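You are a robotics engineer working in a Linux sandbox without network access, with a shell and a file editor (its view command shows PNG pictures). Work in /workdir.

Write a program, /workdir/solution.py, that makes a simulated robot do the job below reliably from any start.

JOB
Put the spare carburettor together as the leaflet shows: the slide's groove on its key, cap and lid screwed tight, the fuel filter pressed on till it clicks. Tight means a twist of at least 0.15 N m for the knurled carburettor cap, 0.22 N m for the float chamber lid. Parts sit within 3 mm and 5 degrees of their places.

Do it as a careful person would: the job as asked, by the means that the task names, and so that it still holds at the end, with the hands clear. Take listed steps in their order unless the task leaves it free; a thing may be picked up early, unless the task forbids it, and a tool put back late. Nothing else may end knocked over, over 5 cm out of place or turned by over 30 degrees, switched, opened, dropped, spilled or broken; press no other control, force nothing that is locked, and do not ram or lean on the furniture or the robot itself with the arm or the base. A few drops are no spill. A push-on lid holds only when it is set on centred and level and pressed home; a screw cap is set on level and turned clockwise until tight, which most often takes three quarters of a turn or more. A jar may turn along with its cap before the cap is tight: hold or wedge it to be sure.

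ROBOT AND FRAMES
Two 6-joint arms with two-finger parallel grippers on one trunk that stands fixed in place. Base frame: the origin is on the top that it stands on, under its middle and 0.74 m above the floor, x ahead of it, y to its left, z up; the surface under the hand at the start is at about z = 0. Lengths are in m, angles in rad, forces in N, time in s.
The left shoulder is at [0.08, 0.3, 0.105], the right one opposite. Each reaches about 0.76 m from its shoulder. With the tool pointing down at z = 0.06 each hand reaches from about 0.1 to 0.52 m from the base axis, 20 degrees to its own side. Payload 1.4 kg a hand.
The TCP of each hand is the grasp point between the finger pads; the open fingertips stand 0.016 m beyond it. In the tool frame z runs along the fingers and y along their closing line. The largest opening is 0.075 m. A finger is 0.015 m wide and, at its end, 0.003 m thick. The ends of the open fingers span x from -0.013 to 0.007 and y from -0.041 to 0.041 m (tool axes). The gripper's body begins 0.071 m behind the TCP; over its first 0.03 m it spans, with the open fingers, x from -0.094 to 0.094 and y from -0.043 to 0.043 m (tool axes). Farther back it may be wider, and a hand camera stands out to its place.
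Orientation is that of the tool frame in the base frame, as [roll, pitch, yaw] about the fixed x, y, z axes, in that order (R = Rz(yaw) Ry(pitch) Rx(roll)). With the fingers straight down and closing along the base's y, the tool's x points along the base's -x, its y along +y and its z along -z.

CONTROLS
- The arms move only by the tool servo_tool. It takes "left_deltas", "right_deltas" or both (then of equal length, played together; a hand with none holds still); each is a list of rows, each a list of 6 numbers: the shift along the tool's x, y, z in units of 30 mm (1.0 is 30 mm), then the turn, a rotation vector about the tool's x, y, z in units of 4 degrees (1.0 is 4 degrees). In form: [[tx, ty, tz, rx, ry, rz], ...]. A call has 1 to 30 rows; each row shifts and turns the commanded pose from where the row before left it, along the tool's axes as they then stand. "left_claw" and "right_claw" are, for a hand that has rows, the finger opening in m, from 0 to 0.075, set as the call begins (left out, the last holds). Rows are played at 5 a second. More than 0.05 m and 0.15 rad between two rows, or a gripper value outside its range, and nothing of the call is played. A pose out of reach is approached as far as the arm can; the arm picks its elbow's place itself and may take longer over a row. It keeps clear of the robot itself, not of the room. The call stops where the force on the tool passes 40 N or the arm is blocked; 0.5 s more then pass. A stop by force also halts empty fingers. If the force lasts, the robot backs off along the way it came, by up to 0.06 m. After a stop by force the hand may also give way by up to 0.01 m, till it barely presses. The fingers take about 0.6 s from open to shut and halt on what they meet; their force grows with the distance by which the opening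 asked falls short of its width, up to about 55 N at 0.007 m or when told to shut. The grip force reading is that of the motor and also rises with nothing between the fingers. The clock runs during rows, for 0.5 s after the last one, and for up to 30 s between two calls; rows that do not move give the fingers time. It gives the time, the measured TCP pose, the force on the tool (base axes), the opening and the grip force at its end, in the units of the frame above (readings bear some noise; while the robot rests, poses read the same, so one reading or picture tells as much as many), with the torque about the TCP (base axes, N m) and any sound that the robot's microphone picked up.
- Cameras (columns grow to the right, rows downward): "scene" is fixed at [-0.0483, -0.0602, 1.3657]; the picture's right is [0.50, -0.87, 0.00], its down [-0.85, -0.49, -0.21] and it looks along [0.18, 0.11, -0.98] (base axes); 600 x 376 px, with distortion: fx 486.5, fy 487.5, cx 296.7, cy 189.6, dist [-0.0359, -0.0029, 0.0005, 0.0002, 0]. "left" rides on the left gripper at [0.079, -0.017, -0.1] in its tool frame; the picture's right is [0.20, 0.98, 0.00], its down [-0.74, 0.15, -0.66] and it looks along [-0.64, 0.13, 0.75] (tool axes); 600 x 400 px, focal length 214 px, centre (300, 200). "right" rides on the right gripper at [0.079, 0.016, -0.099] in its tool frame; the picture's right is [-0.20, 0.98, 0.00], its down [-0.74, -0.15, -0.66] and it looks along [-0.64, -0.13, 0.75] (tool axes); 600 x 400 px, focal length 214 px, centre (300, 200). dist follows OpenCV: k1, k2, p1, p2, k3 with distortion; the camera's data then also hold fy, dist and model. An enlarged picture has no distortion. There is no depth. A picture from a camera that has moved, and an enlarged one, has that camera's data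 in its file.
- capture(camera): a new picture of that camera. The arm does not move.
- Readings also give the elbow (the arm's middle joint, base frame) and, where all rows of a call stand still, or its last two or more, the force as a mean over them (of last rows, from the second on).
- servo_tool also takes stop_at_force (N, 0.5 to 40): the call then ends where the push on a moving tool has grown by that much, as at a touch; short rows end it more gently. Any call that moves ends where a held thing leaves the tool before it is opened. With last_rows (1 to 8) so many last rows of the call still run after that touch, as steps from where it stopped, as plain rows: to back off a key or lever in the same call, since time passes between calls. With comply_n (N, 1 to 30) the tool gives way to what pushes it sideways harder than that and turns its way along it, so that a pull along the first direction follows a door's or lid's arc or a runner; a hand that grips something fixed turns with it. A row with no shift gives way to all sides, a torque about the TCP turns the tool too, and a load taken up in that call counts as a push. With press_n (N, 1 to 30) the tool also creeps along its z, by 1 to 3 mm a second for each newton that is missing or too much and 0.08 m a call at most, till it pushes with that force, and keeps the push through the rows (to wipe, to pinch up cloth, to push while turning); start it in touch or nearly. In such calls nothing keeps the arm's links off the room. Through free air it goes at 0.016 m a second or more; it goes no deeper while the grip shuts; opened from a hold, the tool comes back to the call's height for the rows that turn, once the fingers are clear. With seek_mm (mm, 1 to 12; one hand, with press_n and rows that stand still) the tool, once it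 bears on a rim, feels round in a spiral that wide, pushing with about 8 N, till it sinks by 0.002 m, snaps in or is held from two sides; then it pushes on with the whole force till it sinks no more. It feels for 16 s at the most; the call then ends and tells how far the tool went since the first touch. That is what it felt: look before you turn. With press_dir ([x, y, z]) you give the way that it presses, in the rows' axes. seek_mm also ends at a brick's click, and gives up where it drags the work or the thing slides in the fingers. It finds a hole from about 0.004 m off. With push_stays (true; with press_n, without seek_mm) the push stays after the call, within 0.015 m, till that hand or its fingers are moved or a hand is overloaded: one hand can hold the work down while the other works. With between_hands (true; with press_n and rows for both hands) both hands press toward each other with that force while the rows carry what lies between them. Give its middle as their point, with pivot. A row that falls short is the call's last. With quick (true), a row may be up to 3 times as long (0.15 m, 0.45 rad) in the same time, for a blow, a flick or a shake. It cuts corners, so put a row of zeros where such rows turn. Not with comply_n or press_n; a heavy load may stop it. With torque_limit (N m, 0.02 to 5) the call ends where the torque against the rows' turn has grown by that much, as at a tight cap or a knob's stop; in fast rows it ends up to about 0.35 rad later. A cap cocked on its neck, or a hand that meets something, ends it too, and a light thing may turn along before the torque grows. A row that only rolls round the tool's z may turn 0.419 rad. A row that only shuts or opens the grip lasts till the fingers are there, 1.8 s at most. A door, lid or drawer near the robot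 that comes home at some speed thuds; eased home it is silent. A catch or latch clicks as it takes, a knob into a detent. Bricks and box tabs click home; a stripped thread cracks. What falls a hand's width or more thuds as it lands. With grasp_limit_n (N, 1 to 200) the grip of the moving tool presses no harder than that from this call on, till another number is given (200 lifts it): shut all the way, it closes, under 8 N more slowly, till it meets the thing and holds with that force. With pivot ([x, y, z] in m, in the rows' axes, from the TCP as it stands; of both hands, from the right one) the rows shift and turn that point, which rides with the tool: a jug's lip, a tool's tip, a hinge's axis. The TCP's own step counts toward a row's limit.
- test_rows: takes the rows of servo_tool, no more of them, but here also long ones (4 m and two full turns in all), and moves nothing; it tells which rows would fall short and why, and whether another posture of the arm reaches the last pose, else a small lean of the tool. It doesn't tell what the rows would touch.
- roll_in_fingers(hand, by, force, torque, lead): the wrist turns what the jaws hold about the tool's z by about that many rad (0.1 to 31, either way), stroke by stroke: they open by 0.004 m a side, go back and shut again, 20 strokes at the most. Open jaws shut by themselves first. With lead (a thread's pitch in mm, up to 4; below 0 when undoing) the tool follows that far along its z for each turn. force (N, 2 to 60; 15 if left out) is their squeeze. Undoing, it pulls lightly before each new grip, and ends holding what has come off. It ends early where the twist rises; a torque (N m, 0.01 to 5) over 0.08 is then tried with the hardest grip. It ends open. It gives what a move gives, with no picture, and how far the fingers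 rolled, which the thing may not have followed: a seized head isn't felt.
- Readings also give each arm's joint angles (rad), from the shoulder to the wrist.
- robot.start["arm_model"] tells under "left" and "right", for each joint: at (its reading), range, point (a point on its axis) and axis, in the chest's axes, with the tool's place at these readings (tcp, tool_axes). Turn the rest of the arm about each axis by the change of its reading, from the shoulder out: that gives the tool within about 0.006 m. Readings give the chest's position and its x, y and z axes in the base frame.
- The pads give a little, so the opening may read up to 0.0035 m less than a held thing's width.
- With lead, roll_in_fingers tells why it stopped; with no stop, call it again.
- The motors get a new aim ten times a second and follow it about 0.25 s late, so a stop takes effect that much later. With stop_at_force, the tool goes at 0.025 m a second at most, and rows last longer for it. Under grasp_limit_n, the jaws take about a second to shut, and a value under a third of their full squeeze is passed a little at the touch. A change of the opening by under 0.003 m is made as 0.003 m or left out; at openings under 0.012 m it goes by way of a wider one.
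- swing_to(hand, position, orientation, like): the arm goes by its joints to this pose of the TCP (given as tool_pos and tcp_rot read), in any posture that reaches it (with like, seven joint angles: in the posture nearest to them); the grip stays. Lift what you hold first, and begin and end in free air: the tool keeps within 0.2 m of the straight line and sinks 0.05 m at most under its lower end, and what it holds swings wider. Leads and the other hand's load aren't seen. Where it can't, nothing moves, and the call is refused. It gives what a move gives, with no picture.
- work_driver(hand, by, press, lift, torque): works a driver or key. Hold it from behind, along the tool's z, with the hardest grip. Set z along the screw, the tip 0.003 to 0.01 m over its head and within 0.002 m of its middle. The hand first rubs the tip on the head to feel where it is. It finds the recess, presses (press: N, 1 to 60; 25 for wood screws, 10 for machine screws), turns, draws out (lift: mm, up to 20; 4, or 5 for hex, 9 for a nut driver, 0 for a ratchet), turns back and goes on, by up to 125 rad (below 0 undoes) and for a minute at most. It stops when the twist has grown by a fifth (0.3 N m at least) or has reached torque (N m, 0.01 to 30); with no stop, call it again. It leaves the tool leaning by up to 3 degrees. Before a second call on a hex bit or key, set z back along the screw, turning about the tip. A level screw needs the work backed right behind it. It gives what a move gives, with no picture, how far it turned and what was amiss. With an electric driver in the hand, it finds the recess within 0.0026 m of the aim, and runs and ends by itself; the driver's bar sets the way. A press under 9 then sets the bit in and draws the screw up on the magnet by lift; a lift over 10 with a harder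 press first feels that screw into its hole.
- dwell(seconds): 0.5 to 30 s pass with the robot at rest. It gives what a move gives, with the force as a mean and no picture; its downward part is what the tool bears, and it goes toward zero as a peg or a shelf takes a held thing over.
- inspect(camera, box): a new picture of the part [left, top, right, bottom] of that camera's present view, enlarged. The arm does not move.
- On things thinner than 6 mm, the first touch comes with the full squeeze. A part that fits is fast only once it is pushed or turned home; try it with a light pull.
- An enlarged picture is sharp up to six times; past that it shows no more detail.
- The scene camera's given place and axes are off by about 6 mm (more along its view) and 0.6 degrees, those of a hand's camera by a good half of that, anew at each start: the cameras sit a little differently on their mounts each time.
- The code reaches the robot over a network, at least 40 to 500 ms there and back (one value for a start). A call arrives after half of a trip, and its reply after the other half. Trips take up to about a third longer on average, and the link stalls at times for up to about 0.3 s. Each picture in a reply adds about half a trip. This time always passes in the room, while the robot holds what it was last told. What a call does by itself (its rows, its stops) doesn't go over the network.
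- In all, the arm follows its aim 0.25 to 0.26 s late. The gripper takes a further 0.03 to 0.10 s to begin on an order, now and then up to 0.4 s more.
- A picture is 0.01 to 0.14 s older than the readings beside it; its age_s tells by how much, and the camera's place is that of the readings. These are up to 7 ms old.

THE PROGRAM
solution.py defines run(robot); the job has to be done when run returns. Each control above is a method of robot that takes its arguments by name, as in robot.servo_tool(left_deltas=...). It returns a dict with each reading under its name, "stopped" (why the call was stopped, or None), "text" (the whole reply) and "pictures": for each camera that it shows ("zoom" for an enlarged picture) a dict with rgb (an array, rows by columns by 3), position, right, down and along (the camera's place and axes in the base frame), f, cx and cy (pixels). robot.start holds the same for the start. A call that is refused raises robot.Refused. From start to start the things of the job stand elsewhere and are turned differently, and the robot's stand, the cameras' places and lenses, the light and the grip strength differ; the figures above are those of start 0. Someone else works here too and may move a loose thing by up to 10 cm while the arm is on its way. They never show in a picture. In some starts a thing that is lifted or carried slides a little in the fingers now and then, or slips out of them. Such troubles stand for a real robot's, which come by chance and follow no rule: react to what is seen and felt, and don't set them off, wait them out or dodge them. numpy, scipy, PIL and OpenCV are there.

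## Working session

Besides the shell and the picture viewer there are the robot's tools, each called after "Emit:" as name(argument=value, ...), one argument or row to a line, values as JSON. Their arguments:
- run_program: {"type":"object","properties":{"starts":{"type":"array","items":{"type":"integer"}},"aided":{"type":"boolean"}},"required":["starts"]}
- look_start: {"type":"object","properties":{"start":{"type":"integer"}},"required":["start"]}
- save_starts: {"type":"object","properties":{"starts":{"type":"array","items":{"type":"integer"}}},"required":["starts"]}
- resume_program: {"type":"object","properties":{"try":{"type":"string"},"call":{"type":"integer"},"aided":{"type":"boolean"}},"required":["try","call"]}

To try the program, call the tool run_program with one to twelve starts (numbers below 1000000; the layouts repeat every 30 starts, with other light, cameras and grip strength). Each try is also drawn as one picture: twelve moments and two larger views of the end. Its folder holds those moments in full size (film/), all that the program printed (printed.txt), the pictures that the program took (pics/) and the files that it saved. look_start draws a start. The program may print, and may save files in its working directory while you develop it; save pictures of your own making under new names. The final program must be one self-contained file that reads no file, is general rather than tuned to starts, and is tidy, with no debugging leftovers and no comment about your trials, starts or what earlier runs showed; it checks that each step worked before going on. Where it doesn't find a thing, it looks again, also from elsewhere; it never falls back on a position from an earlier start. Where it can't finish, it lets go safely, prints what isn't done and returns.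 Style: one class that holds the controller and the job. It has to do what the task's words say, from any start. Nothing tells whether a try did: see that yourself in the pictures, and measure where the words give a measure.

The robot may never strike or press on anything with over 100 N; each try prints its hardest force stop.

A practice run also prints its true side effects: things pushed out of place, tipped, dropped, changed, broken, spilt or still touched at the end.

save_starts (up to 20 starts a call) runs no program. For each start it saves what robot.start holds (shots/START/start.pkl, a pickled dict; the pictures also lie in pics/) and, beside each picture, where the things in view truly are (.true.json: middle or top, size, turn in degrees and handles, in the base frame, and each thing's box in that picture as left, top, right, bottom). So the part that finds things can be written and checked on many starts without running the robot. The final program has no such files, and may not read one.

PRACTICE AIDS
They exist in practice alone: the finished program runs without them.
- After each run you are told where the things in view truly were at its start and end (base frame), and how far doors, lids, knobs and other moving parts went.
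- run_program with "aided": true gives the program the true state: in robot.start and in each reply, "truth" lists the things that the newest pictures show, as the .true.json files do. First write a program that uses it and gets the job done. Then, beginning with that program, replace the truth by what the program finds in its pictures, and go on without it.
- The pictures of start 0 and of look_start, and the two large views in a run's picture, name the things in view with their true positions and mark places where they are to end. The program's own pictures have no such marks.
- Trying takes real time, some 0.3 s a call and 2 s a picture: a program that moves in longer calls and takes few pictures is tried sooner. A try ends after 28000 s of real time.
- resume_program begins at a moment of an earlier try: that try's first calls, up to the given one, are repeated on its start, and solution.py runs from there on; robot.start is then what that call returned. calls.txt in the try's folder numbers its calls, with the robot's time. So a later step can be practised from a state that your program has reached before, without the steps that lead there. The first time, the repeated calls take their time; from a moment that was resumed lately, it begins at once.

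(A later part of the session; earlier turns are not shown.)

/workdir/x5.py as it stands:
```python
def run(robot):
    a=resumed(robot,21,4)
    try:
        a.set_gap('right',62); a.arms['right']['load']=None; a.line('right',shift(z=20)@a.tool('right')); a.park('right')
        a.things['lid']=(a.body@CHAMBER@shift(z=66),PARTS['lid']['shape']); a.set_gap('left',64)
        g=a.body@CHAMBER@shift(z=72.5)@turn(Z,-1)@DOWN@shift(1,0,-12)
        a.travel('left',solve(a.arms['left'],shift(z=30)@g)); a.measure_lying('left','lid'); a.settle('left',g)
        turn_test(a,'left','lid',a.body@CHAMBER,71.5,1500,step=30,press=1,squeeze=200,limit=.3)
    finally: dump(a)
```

```bash
cd /workdir; ls; wc -l src/*.py devtail.py x5.py
```

```text
base0.py
carb1.py
dev.py
devtail.py
dv.py
kin.py
mk.sh
mont.py
off.py
old
pics
pm.py
runs
sh.py
shots
solution.py
src
start0
t1.py
t10.py
t11.py
t12.py
t13.py
t14.py
t15.py
t2.py
t3.py
t4.py
t5.py
t6.py
t7.py
t8.py
t9.py
v
vis0.py
x1.py
x2.py
x3.py
x4.py
x5.py
  174 src/a_geo.py
  213 src/b_vis.py
  116 src/c_shapes.py
   82 src/d_parts.py
  249 src/k_core.py
  158 src/m_handle.py
  101 devtail.py
    9 x5.py
 1102 total
```

```bash
cd /workdir; cat src/a_geo.py src/b_vis.py
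```

```text
"""Puts the spare carburettor together with two arms and their hand cameras.

Lengths are in mm and angles in rad; poses are 4 x 4 matrices and may be stacked.
"""
import cv2
import numpy as np
from scipy.spatial import ConvexHull
from scipy.spatial.transform import Rotation

PI = np.pi
DEG = PI / 180
X, Y, Z = np.eye(3)
inv = np.linalg.inv
norm = np.linalg.norm


# ------------------------------------------------------------------ poses

def pose(p=(0, 0, 0), R=np.eye(3)):
    p, R = np.asarray(p, float), np.asarray(R, float)
    T = np.zeros(np.broadcast_shapes(p.shape[:-1], R.shape[:-2]) + (4, 4))
    T[..., :3, :3], T[..., :3, 3], T[..., 3, 3] = R, p, 1
    return T


def shift(x=0, y=0, z=0):
    return pose(np.stack(np.broadcast_arrays(x, y, z), -1))


def turn(axis, angle):
    """Pose turned about one of the axes X, Y, Z."""
    K = np.cross(np.eye(3), axis)
    angle = np.asarray(angle, float)[..., None, None]
    return pose(R=np.eye(3) + np.sin(angle) * K + (1 - np.cos(angle)) * (K @ K))


def from_six(v):
    """Pose of a shift and a rotation vector."""
    v = np.asarray(v, float)
    R = Rotation.from_rotvec(v[..., 3:].reshape(-1, 3).copy()).as_matrix()
    return pose(v[..., :3], R.reshape(v.shape[:-1] + (3, 3)))


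def to_six(T):
    w = Rotation.from_matrix(T[..., :3, :3].reshape(-1, 3, 3)).as_rotvec()
    return np.concatenate([T[..., :3, 3], w.reshape(T.shape[:-2] + (3,))], -1)


def place(T, P):
    """The points P, given in the frame T, in the frame that T is given in."""
    return np.asarray(P, float) @ np.swapaxes(T[..., :3, :3], -1, -2) + T[..., None, :3, 3]


def wrap(angle):
    return (angle + PI) % (2 * PI) - PI


def unit(v):
    return v / (norm(v, axis=-1, keepdims=True) + 1e-12)


def ring(radius, z, n=24):
    a = (np.arange(n) + 0.5) * 2 * PI / n
    return np.c_[radius * np.cos(a), radius * np.sin(a), np.full(n, z)]


def tilt_of(T):
    return np.arccos(np.clip(T[..., 2, 2], -1, 1))


def between(A, B, n):
    """n poses on the straight way from A to B, ending at B."""
    return A @ from_six(np.outer(np.arange(1, n + 1) / n, to_six(inv(A) @ B)))


def grid(*axes):
    return [a.ravel() for a in np.meshgrid(*axes, indexing='ij')]


# ------------------------------------------------------------------ arm model

JOINT_AXES = (Z, Y, Y, Y, Z, X)
TOOL_AXES = np.array([[0., 0, 1], [0, 1, 0], [-1, 0, 0]])
DOWN = turn(Y, PI)

# Expected size of the errors of an arm: a small pose before each joint and behind the
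# last one, then the parts of each joint's error that go with the sine and the cosine.
ERROR_SIZE = np.array([[20, 20, 1.5, .012, .012, .04]]
                      + [[.25, .25, .25, *(.0012 + .03 * axis)] for axis in JOINT_AXES[1:]]
                      + [[.6, .6, .6, .003, .003, .003]] + [[.002] * 6] * 2)


def build_arm(model, chest):
    """Link lengths and joint limits from the robot's own description."""
    joints = [0, 1, 3, 4, 5, 6]
    P = 1000 * (np.array(model['point'])[joints] + chest)
    axes = np.array(model['axis'])[joints]
    tool = from_six(to_six(pose(1000 * (np.array(model['tcp']) + chest),
                                np.array(model['tool_axes']).T)))
    wrist = P[5] + axes[5] * ((P[4] - P[5]) @ axes[5])
    links = [np.r_[P[0, :2], P[1, 2]], norm((P[1] - P[0])[:2]) * X]
    links += [norm(a - b) * X for a, b in ((P[2], P[1]), (P[3], P[2]), (wrist, P[3]))] + [0 * X]
    tip = pose(TOOL_AXES @ tool[:3, :3].T @ (tool[:3, 3] - wrist), TOOL_AXES)
    arm = dict(links=np.array(links), tip=tip, errors=np.zeros(ERROR_SIZE.shape))
    q = angles_of(arm, tool)
    moved = to_six(tool_at(arm, q + 0.01 * np.eye(6)) @ inv(tool_at(arm, q)))[:, 3:]
    signs = np.sign((moved * axes).sum(1))[:, None]
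    play = np.array(model['range'])[joints] - np.array(model['at'])[joints, None]
    arm['limits'] = np.sort(q[:, None] + signs * play)
    return arm


def tool_at(arm, q, errors=None):
    """Tool pose at the joint angles q: as read, or with the errors as it truly is."""
    T = np.eye(4)
    if errors is not None:
        q = q + errors[..., 7, :] * np.sin(q) + errors[..., 8, :] * np.cos(q)
        flaws = from_six(errors[..., :7, :])
    for k, axis in enumerate(JOINT_AXES):
        T = T @ pose(arm['links'][k])
        if errors is not None:
            T = T @ flaws[..., k, :, :]
        T = T @ turn(axis, q[..., k])
    return T @ arm['tip'] if errors is None else T @ flaws[..., 6, :, :] @ arm['tip']


def angles_of(arm, T):
    """Joint angles at which the tool reads T; a pose too far off gives a straight elbow."""
    base, (offset, upper, fore, drop) = arm['links'][0], arm['links'][1:5, 0]
    wrist = T @ inv(arm['tip'])
    w = wrist[..., :3, 3] - base
    swing = np.arctan2(w[..., 1], w[..., 0])
    R = (turn(Z, -swing) @ wrist)[..., :3, :3]
    pitch = wrap(np.arctan2(-R[..., 2, 0], R[..., 0, 0]) - 1) + 1
    out = np.hypot(w[..., 0], w[..., 1]) - offset - drop * np.cos(pitch)
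    down = -w[..., 2] - drop * np.sin(pitch)
    elbow = np.arccos(np.clip((out ** 2 + down ** 2 - upper ** 2 - fore ** 2)
                              / (2 * upper * fore), -1, 1))
    lift = np.arctan2(down, out) - np.arctan2(fore * np.sin(elbow), upper + fore * np.cos(elbow))
    return np.stack([swing, lift, elbow, pitch - lift - elbow,
                     np.arcsin(np.clip(R[..., 1, 0], -1, 1)),
                     np.arctan2(-R[..., 1, 2], R[..., 1, 1])], -1)


def solve(arm, T):
    """Joint readings at which the tool truly is at T."""
    want = angles_of(arm, T)
    q = want
    for _ in range(3):
        q = q + wrap(want - angles_of(arm, tool_at(arm, q, arm['errors'])))
    return q


def joint_room(arm, q):
    return np.minimum(q - arm['limits'][:, 0], arm['limits'][:, 1] - q).min(-1)


def fit_errors(arm, sightings):
    """The arm's errors that best explain where the camera was seen to be.

    A sighting holds the joint angles, the seen thing's pose in the tool frame, its pose in
    the world, and the expected error of the six numbers.
    """
    q, seen, known, spread = (np.array(part) for part in zip(*sightings))
    x = (arm['errors'] / ERROR_SIZE).ravel()
    probes = np.r_[np.zeros((1, x.size)), 0.01 * np.eye(x.size)]
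    for _ in range(4):
        errors = (x + probes).reshape(-1, 1, *ERROR_SIZE.shape) * ERROR_SIZE
        miss = to_six(inv(known) @ tool_at(arm, q, errors) @ seen) / spread
        weight = (1 + (miss[0] ** 2).mean(1, keepdims=True) / 4) ** -0.5
        miss = (miss * weight).reshape(len(probes), -1)
        A = (miss[1:] - miss[0]) / 0.01
        x = x - np.linalg.solve(A @ A.T + np.eye(x.size), A @ miss[0] + x)
    return x.reshape(ERROR_SIZE.shape) * ERROR_SIZE


# ------------------------------------------------------------------ shapes and their edges

def shape(rings=(), walls=(), lines=(), tubes=(), hulls=()):
    """A thing's edges and the solids that hide them; round pieces lie about the z axis.

    rings: (radius, z, side), with side 1 or -1 for the near or the far half alone;
    walls: (radius, z, radius, z); lines: pairs of points; tubes: (inner radius, outer
    radius, bottom, top); hulls: sets of corner points.
    """
    own = np.eye(4)
    return dict(rings=[(own, *r) for r in rings], walls=[(own, *w) for w in walls],
                lines=[(own, np.array(ends, float)) for ends in lines],
                tubes=[(own, *t) for t in tubes],
                hulls=[(own, np.unique(ConvexHull(h).equations.round(6), axis=0)) for h in hulls])


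def join(*pieces):
    """One shape from pairs of a pose and a shape."""
    return {kind: [(T @ item[0], *item[1:]) for T, piece in pieces for item in piece[kind]]
            for kind in ('rings', 'walls', 'lines', 'tubes', 'hulls')}


def corners(xs, ys, zs):
    return np.stack(grid(xs, ys, zs), 1).astype(float)


def chain(points):
    return list(zip(points[:-1], points[1:]))


def hidden(solid, P, eye, slack=0.25):
    """Which of the points P the shape hides from the eye."""
    reach = norm(eye - P, axis=1)
    rays = (eye - P) / reach[:, None]
    out = np.zeros(len(P), bool)
    for T, inner, outer, bottom, top in solid['tubes']:
        o, d = (P - T[:3, 3]) @ T[:3, :3], rays @ T[:3, :3] + 1e-9
        flat = (d[:, :2] ** 2).sum(1)
        mid = -(o[:, :2] * d[:, :2]).sum(1) / flat
        half_out, half_in = (np.sqrt(np.maximum(mid ** 2 - ((o[:, :2] ** 2).sum(1) - r * r) / flat, 0))
                             for r in (outer - slack, inner + slack))
        ends = np.sort((np.array([bottom + slack, top - slack]) - o[:, 2:]) / d[:, 2:])
        enter = np.maximum(np.maximum(mid - half_out, ends[:, 0]), 0)
        leave = np.minimum(np.minimum(mid + half_out, ends[:, 1]), reach)
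        out |= (leave > enter) & ((inner == 0) | (enter < mid - half_in) | (leave > mid + half_in))
    for T, planes in solid['hulls']:
        o, d = (P - T[:3, 3]) @ T[:3, :3], rays @ T[:3, :3] @ planes[:, :3].T + 1e-9
        t = -(o @ planes[:, :3].T + planes[:, 3] + slack) / d
        out |= (np.minimum(np.where(d > 0, t, np.inf).min(1), reach)
                > np.maximum(np.where(d < 0, t, 0).max(1), 0))
    return out


def outline(thing, eye, spacing):
    """Points and directions of the edges that the thing shows to the eye, in its own frame."""
    points, ways = [], []

    def add_line(T, a, b):
        n = max(2, int(norm(b - a) / spacing))
        points.append(place(T, a + np.outer((np.arange(n) + 0.5) / n, b - a)))
        ways.append(np.tile(T[:3, :3] @ unit(b - a), (n, 1)))

    for T, radius, z, side in thing['rings']:
        P = ring(radius, z, max(8, int(2 * PI * radius / spacing)))
        P = P[side * ((place(inv(T), [eye]) - P) * P)[:, :2].sum(1) >= 0]
        points.append(place(T, P))
        ways.append(unit(np.cross(Z, P)) @ T[:3, :3].T)
    for T, r0, z0, r1, z1 in thing['walls']:
        e = place(inv(T), [eye])[0]
        level = (r0 + (r1 - r0) * (e[2] - z0) / (z1 - z0)) / (np.hypot(*e[:2]) + 1e-9)
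        if abs(level) < 0.95:
            for a in np.arctan2(e[1], e[0]) + np.arccos(level) * np.array([1, -1]):
                out = np.array([np.cos(a), np.sin(a), 0])
                add_line(T, r0 * out + z0 * Z, r1 * out + z1 * Z)
    for T, ends in thing['lines']:
        add_line(T, *ends)
    points, ways = np.vstack(points), np.vstack(ways)
    shown = ~hidden(thing, points, eye)
    return points[shown], ways[shown]


# ------------------------------------------------------------------ pictures

def make_view(picture, camera, cover):
    """A picture with its camera's pose and the shape of whatever stands before the lens."""
    rgb = picture['rgb'].astype(np.float32) / 255
    return dict(rgb=rgb, soft=cv2.GaussianBlur(np.sqrt(rgb + 0.01), (0, 0), 0.8), camera=camera,
                f=picture['f'], centre=np.array([picture['cx'], picture['cy']]) - 0.5, cover=cover)


def project(view, P):
    Q = (P - view['camera'][:3, 3]) @ view['camera'][:3, :3]
    return Q[..., :2] / np.maximum(Q[..., 2:], 1) * view['f'] + view['centre']


def ground(view, uv, z):
    """Where the rays through the pixels meet the level z."""
    uv = np.atleast_2d(uv)
    rays = np.c_[(uv - view['centre']) / view['f'], np.ones(len(uv))] @ view['camera'][:3, :3].T
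    eye = view['camera'][:3, 3]
    return eye + rays * (z - eye[2]) / np.minimum(rays[:, 2:], -1e-3)


def sample(image, uv):
    uv = uv.astype(np.float32)
    return cv2.remap(image, uv[..., 0], uv[..., 1], cv2.INTER_LINEAR, borderMode=cv2.BORDER_REPLICATE)


def in_sight(view, P):
    uv = project(view, P)
    inside = (uv > 2).all(1) & (uv < np.array(view['rgb'].shape[1::-1]) - 3).all(1)
    return inside & ~hidden(view['cover'], P, view['camera'][:3, 3], -1.0)


def edges_in(view, thing, T, spacing):
    """The thing's visible edge points: in the world, in the picture, and their normals there."""
    P, ways = outline(thing, place(inv(T), [view['camera'][:3, 3]])[0], spacing)
    P, ways = place(T, P), ways @ T[:3, :3].T
    shown = in_sight(view, P)
    P, ways = P[shown], ways[shown]
    uv = project(view, P)
    return P, uv, unit(project(view, P + 0.1 * ways) - uv) @ np.array([[0, 1], [-1, 0]])


def nearest_edge(view, uv, normals, sigma):
    """Offset along each normal to the likeliest edge in the picture, and a weight for it."""
    reach = np.ceil(2.5 * sigma) + 2
    steps = np.arange(-reach, reach + 0.1, 0.5)
    spots = uv[:, None] + steps[:, None] * normals[:, None]
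    along = (normals @ np.array([[0, 1], [-1, 0]]))[:, None]
    line = sum(sample(view['soft'], spots + k * along) for k in (-1.5, 0, 1.5)) / 3
    slope, steps = norm(line[:, 4:] - line[:, :-4], axis=2) / 2, steps[3:-3]
    mid = slope[:, 1:-1]
    peaks = (mid > slope[:, :-2]) & (mid >= slope[:, 2:])
    merit = peaks * mid / (mid + 0.03) * np.exp(-0.5 * (steps / sigma) ** 2)
    i, j = np.arange(len(uv)), merit.argmax(1)
    a, b, c = slope[i, j], slope[i, j + 1], slope[i, j + 2]
    found = merit[i, j] > 0
    offset = steps[j] + 0.25 * (a - c) / np.minimum(a - 2 * b + c, -1e-9)
    return found * offset, found * b * b / (b * b + 0.015 ** 2)


def edge_terms(view, thing, T, sigma, spacing):
    """Edge points, their miss in sigmas, its change with a shift of each point, and weights."""
    P, uv, normals = edges_in(view, thing, T, spacing)
    if len(P) == 0:
        return P, np.zeros(0), P, np.zeros(0)
    R = view['camera'][:3, :3]
    Q = (P - view['camera'][:3, 3]) @ R
    pixels = max(1.0, sigma * view['f'] / np.median(Q[:, 2]))
    offset, weight = nearest_edge(view, uv, normals, pixels)
    change = np.c_[normals, -(normals * Q[:, :2]).sum(1) / Q[:, 2]] * view['f'] / Q[:, 2:]
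    return P, offset / pixels, change @ R.T / pixels, weight


def fit_edges(views, thing, T, sigmas, leeway=(20, 20, 20, .3, .3, .3), spacing=1.0):
    """Moves the shape from T onto its edges in the views; gives the pose and a score in 0..1.

    sigmas: how far off (mm) edges are looked for in each round; leeway: how far the pose
    is expected to lie from T, in world axes.
    """
    start, stiff = T, 1 / np.array(leeway, float) ** 2
    things = thing if isinstance(thing, list) else [thing] * len(views)
    for sigma in sigmas:
        terms = [edge_terms(view, shown, T, sigma, spacing) for view, shown in zip(views, things)]
        P, miss, change, weight = (np.concatenate(part) for part in zip(*terms))
        if len(P) < 12:
            return start, 0.0
        A = np.c_[change, np.cross(P - T[:3, 3], change)]
        gone = np.r_[T[:3, 3] - start[:3, 3], to_six(T @ inv(start))[3:]]
        step = np.zeros(6)
        for _ in range(5):
            w = weight / (1 + 4 * (miss - A @ step) ** 2)
            step = np.linalg.solve((A.T * w) @ A + np.diag(stiff), (A.T * w) @ miss - stiff * gone)
        T = pose(T[:3, 3] + step[:3], from_six(step)[:3, :3] @ T[:3, :3])
    return T, w.mean()


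def edge_maps(view, pixels):
    """How clear an edge of each of twelve directions is, on a grid that is that many pixels wide."""
    small = cv2.resize(view['soft'], None, fx=1 / pixels, fy=1 / pixels, interpolation=cv2.INTER_AREA)
    du, dv = (cv2.Sobel(small, -1, k, 1 - k, scale=1 / 8) for k in (1, 0))
    maps = []
    for a in np.arange(12) * PI / 12:
        across, along = norm(du * np.cos(a) + dv * np.sin(a), axis=2), norm(dv * np.cos(a) - du * np.sin(a), axis=2)
        clear = np.maximum(across - 1.5 * along, 0)
        maps.append(cv2.blur(cv2.dilate(np.float32(clear / (clear + 0.015)), np.ones((3, 3))), (3, 3)))
    return np.array(maps)


def slide_about(view, thing, guesses, reach, grain=0.6):
    """Shifts each guess, level and by up to reach mm, to where it best matches the edges.

    Gives the shifted poses, the best first.
    """
    pixels = max(1.0, grain * view['f'] / norm(guesses[0][:3, 3] - view['camera'][:3, 3]))
    n = int(reach / grain)
    maps = np.pad(edge_maps(view, pixels), ((0, 0), (n + 1, n + 1), (n + 1, n + 1)))
    windows = np.lib.stride_tricks.sliding_window_view(maps, (2 * n + 1, 2 * n + 1), (1, 2))
    found = []
    for T in guesses:
        P, uv, normals = edges_in(view, thing, T, 3 * grain)
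        if len(P) < 12:
            continue
        way = np.round(np.arctan2(normals[:, 1], normals[:, 0]) * 12 / PI).astype(int) % 12
        u, v = ((uv.T + 0.5) / pixels + 1).astype(int)
        merit = windows[way, v, u].sum(0) / (len(P) + 5)
        moved = (np.array(np.unravel_index(merit.argmax(), merit.shape))[::-1] - n) * pixels
        middle = P.mean(0)
        found.append((merit.max(), pose(ground(view, project(view, middle) + moved, middle[2])[0] - middle) @ T))
    return [T for _, T in sorted(found, key=lambda item: -item[0])]
```

```bash
cd /workdir; cat src/c_shapes.py src/d_parts.py
```

```text
# ------------------------------------------------------------------ the gripper

# Cuts through a finger: z, back x, front x, thickness.
FINGER = np.array([[16, -9, 5, 3], [12, -13, 7, 3.5], [0, -22, 7, 5.6], [-12, -30, 7, 7.7],
                   [-38, -46, 7.5, 18.2], [-54, -58, 8, 24.5], [-66, -66, 8, 24.5]])


def finger_points(cuts, gap, side, across=2):
    return np.array([(x, side * (gap / 2 + y), z) for z, back, front, thick in cuts
                     for x in np.linspace(back, front, across) for y in (0, thick)])


def gripper_cover(gap):
    """What the gripper hides from its camera."""
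    hulls = [finger_points(cuts, gap, side) for side in (1, -1) for cuts in (FINGER[:4], FINGER[3:])]
    return shape(hulls=hulls + [corners((-95, 10), (-58, 58), (-62, -92))])


def finger_edges(gap):
    lines = []
    for side in (1, -1):
        a, b, c, d, e = ((x, side * (gap / 2 + y), z) for x, y, z in (
            (5.2, 1.2, 16), (5.2, 2.4, 16), (5.5, 2.97, 14.4), (5.78, 7.62, -12.1), (6.32, 23.83, -52.1)))
        lines += [(a, b)] * 4 + chain([c, d, e])
    return shape(lines=lines)


def gripper_points(gap):
    """Points on the fingers, the body, the camera and the wrist, in the tool frame."""
    levels = (16, 12, 7, 0, -7, -14, -24, -38, -52)
    cuts = np.stack([np.interp(-np.array(levels), -FINGER[:, 0], column) for column in FINGER.T], 1)
    motors = [ring(r, z, 10) - 44 * X for r, z in ((32, -130), (62, -150), (66, -200))]
    return np.vstack([finger_points(cuts, gap, 1, 4), finger_points(cuts, gap, -1, 4),
                      corners(np.linspace(-95, 10, 5), np.linspace(-48, 48, 5), (-62,)),
                      corners((-95, 10), (-48, 0, 48), (-92,)),
                      corners((45, 72, 102), (-33, 0, 33), (-92, -130))] + motors)


def clearance(solid, P):
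    """How far the points P (..., n, 3) stay from the shape's solids at the least."""
    room = np.full(P.shape[:-2], 100.0)
    P = P.astype(np.float32)
    for T, inner, outer, bottom, top in solid['tubes']:
        Q = (P - np.float32(T[:3, 3])) @ np.float32(T[:3, :3])
        r = np.hypot(Q[..., 0], Q[..., 1])
        out = np.maximum(r - outer, inner - r) if inner else r - outer
        room = np.minimum(room, np.maximum(out, np.maximum(bottom - Q[..., 2], Q[..., 2] - top)).min(-1))
    for T, planes in solid['hulls']:
        planes = np.float32(planes @ inv(T))
        out = planes[:, :3] @ P.reshape(-1, 3).T + planes[:, 3:]
        room = np.minimum(room, out.max(0).reshape(P.shape[:-1]).min(-1))
    return room


# ------------------------------------------------------------------ the things of the job

TOWER, CHAMBER = shift(0, 30), shift(0, -32)
PLATE = np.array([(-61, -81.5, 9), (61, -81.5, 9), (61, 81.5, 9), (-61, 81.5, 9)])
LABEL = np.array([(x, y, 13) for x, y in ((-57.6, -42.1), (-44.2, -42.1), (-44.2, 42.1), (-57.6, 42.1))])
BODY = join(
    (shift(), shape(lines=chain(LABEL[[0, 1, 2, 3, 0]]),
                    hulls=[corners((27, 35), (9, 52), (12, 84)), corners((-6, 5), (-14, 18), (42, 54)),
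                           corners((-60, 60), (-80, 80), (0, 12))])),
    (TOWER, shape(rings=[(13.95, 92.05, -1), (10.27, 91.22, 0)], walls=[(14.19, 74, 14.19, 88)],
                  tubes=[(10.27, 14.19, 34, 92.05)])),
    (CHAMBER, shape(rings=[(20.52, 70.36, -1), (18.44, 69.3, 0), (25.57, 61.8, 0), (21.52, 29.56, 1)],
                    walls=[(21.52, 36, 21.52, 59), (1.3, 44, 1.3, 64)],
                    tubes=[(18.44, 21.52, 29.56, 69.3), (18.44, 20.5, 64, 70.3), (18.44, 25.57, 59.7, 61.8)])),
    (shift(0, 30, 60.53) @ turn(Y, PI / 2),
     shape(rings=[(14.76, -35.8, 0), (14.76, -28.85, 0)],
           walls=[(11.47, -26, 11.47, -14), (12.07, 14, 12.07, 27), (14.76, -34, 14.76, -29)],
           tubes=[(0, 11.47, -30, -11), (0, 12.07, 11, 30), (0, 14.76, -35.8, -28.85)])))
PLATE_RIM = dict(shape(lines=chain(PLATE[[0, 1, 2, 3, 0]])), tubes=BODY['tubes'])
LEAFLET = shape(hulls=[np.vstack([corners((0, 200), (-210, 210), (0,)),
                                  corners((120, 200), (-210, 210), (270,))])])


# ------------------------------------------------------------------ colours

def hues(view):
    """Logs of red over green and of blue over green, with the grey of the table taken as white."""
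    logs = np.log(cv2.GaussianBlur(view['rgb'], (0, 0), 0.8) + 0.03)
    tint = logs[..., ::2] - logs[..., 1:2]
    greyish = tint[np.abs(tint).max(-1) < 0.22]
    tint = tint - (np.median(greyish, 0) if len(greyish) > 1000 else 0)
    return tint[..., 0], tint[..., 1]


def patches(mask, least):
    """The pixels of each patch of the mask that has at least that many, the largest first."""
    _, labels, stats, _ = cv2.connectedComponentsWithStats(mask.astype(np.uint8))
    order = 1 + np.argsort(-stats[1:, 4])
    return [np.argwhere(labels == k)[:, ::-1].astype(float) for k in order if stats[k, 4] >= least]


def mask_view(view, pixels):
    """The view with nothing in it but the filled outline of these pixels."""
    mask = cv2.fillConvexPoly(np.zeros_like(view['rgb']), cv2.convexHull(np.int32(pixels)), (1, 1, 1))
    return dict(view, soft=cv2.GaussianBlur(mask, (0, 0), 1.5))


def plate_pixels(view, near):
    """Pixels of the blue base plate, if it shows within 170 mm of that place."""
    red, blue = hues(view)
    blueness = cv2.GaussianBlur(blue - red, (0, 0), 1.5)
    if np.count_nonzero(blueness > 0.2) < 2000:
        return None
    found = patches(blueness > np.median(blueness[blueness > 0.2]) / 2, 150)
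    middles = np.array([np.median(ground(view, pixels, 12), 0) for pixels in found])
    main = np.flatnonzero(norm(middles[:, :2] - near[:2], axis=1) < 170)
    if len(main) == 0 or len(found[main[0]]) < 2000:
        return None
    return np.vstack([pixels for pixels, middle in zip(found, middles)
                      if norm(middle - middles[main[0]]) < 105 and len(pixels) > len(found[main[0]]) / 50])


# ------------------------------------------------------------------ the parts

# Each part's frame has its origin at its lower end and z along its axis.
NOTCH = chain([(-9.8, 1.7, 33.8), (-7.67, 1.7, 33.8), (-7.67, -1.7, 33.8), (-9.8, -1.7, 33.8)])
GROOVE = shape(lines=NOTCH * 2 + [((-9.85, y, 1), (-9.85, y, 33)) for y in (1.6, -1.6)], tubes=[(6.5, 10, 0, 33.8)])
BLOCK = shape(lines=[place(turn(Z, k * PI / 2), [(9.88, -7.4, 33.5), (9.88, 7.4, 33.5)]) for k in range(4)],
              hulls=[corners((-10, 10), (-10, 10), (-2, 33.7))])
BOARD = shape(lines=chain(corners((-95, 95), (-100, 100), (8,))[[0, 1, 3, 2, 0]]),
              hulls=[corners((-95, 95), (-100, 100), (-5, 9))])
PEG = shape(tubes=[(0, 3.5, 0, 21)])
NEEDLE_STAND, WASHER_STAND = shift(40, -45, 11), shift(-45, -45, 17)
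BOARDS = {'left': join((shift(), BOARD), (NEEDLE_STAND, dict(BLOCK, lines=[])), (shift(-45, 45), PEG)),
          'right': join((shift(), BOARD), (shift(45, -45), PEG),
                        (WASHER_STAND, shape(hulls=[corners((-32, 32), (y - 3, y + 3), (-9, 0)) for y in (11, -11)])))}
WALLS = shape(hulls=[corners((-600, 900), (-900, -575), (0, 900)), corners((450, 900), (-900, 900), (0, 900)),
                     corners((-600, 900), (570, 900), (0, 900))])

# width: between the fingers; hold: height of the grip; squeeze: N; seat: where it belongs;
# mouth: height of its lower end as it enters.
PARTS = {
    'slide': dict(
        length=34, radius=10, width=20, hold=29, squeeze=20, seat=TOWER @ shift(z=52), mouth=92,
        shape=shape(rings=[(9.83, 33.8, 0), (6.86, 34, 0), (9.99, 0.6, 0)], walls=[(9.98, 1, 9.98, 33)],
                    tubes=[(6.5, 10, 0, 33.8), (1.6, 10, 0, 6)])),
    'needle': dict(
        length=44, radius=3.7, width=7.4, hold=39.5, squeeze=15, seat=TOWER @ shift(z=30), mouth=92,
        shape=shape(rings=[(2.67, 44, 0), (3.74, 42.9, 0)], walls=[(3.74, 34.5, 3.74, 42.5), (1.2, 4, 1.3, 32)],
                    tubes=[(0, 3.6, 34, 43), (0, 1.2, 0, 34)])),
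    'spring': dict(
        length=26, radius=5.8, width=11.6, hold=22, squeeze=8, seat=TOWER @ shift(z=64), mouth=92,
        shape=shape(rings=[(5.74, 0.8, 0), (5.74, 25.6, 0)], walls=[(5.74, 1, 5.74, 25)],
                    tubes=[(0, 5.74, 0.8, 25.6)])),
    'cap': dict(
        length=26, radius=17.5, width=35, hold=7.5, squeeze=20, seat=TOWER @ shift(z=82), mouth=92,
        shape=shape(rings=[(16.76, 14.3, 0), (17.38, 13.36, -1), (17.46, 0, 0), (3.58, 26, 0), (1.36, 26, 0),
                           (5.68, 15.5, 0)],
                    walls=[(17.5, 1, 17.5, 11), (3.48, 16, 3.48, 22)],
                    tubes=[(0, 17.3, 0, 13.4), (0, 16, 0, 14.3), (0, 5, 12, 15.5), (0, 3.2, 12, 26)])),
    'float': dict(
        length=36, radius=16.5, width=9.6, hold=31.5, squeeze=15, seat=CHAMBER @ shift(z=34), mouth=70.3,
        shape=shape(rings=[(14.49, 26.05, 0), (16.47, 23.86, 0), (16.44, 14.05, 0), (16.44, 1.85, 0),
                           (4.33, 36, 0), (1.92, 36, 0), (4.81, 26.05, 0)],
                    walls=[(16.45, 3, 16.45, 22), (4.81, 27, 4.81, 35)],
                    tubes=[(0, 16.44, 1.85, 23.86), (0, 14.4, 0, 26.05), (0, 4.5, 20, 36)])),
    'washer': dict(
        length=2, radius=25.4, width=50.8, hold=1, squeeze=6, seat=CHAMBER @ shift(z=61.8), mouth=70.3,
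        shape=shape(rings=[(25.4, 2, -1), (25.4, 0, 1), (21.8, 2, 1), (21.8, 0, -1)], tubes=[(21.8, 25.4, 0, 2)])),
    'lid': dict(
        length=26, radius=25.5, width=51, hold=6.5, squeeze=20, seat=CHAMBER @ shift(z=63.8), mouth=70.3,
        shape=shape(rings=[(24.36, 12.8, 1), (25.23, 11.25, 0), (25.46, 0, 0), (2.18, 26, 0), (3.01, 24.55, -1),
                           (6.2, 15.4, 0)],
                    walls=[(25.49, 1, 25.49, 11), (3.02, 17, 3.02, 25)],
                    tubes=[(0, 25.2, 0, 11.25), (0, 23.8, 0, 12.8), (0, 6, 12, 15.4), (0, 2.7, 12, 26)])),
    'filter': dict(
        length=49, radius=10.4, width=20, hold=28, squeeze=30, seat=CHAMBER @ shift(z=80), mouth=90,
        shape=shape(rings=[(5.9, 0, 0), (5.9, 12.6, 0), (7.93, 12.6, 0), (10, 14.7, 0), (10.77, 22.03, 0),
                           (10.77, 24.8, 0), (10, 35.88, 0), (7.93, 37.9, 0), (2.98, 48.8, 0)],
                    walls=[(5.9, 0.5, 5.9, 12.5), (10, 15.5, 10, 21.5), (10, 25.5, 10, 35), (2.98, 39, 2.98, 48),
                           (7.93, 12.6, 10, 14.7), (10, 35.88, 7.93, 37.9)],
                    tubes=[(0, 5.9, 0, 20), (0, 7.93, 12.6, 37.9), (0, 10, 14.7, 35.9), (0, 10.77, 22, 24.8),
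                           (0, 2.98, 30, 48.8)])),
}


BACK, LIFT = 40, 45


def hull_points(thing):
    """Points on the rims of a round thing's solids."""
    return np.vstack([place(T, ring(outer, z, 8)) for T, _, outer, *ends in thing['tubes'] for z in ends])


def seen_from(T, view):
    """The view, with the world taken to be the frame T."""
    return dict(view, camera=inv(T) @ view['camera'], cover=join((inv(T), view['cover'])))


def behind(view, *pieces):
    """The view, with these pairs of a pose and a shape standing before the lens too."""
    return dict(view, cover=join((shift(), view['cover']), *pieces))
```

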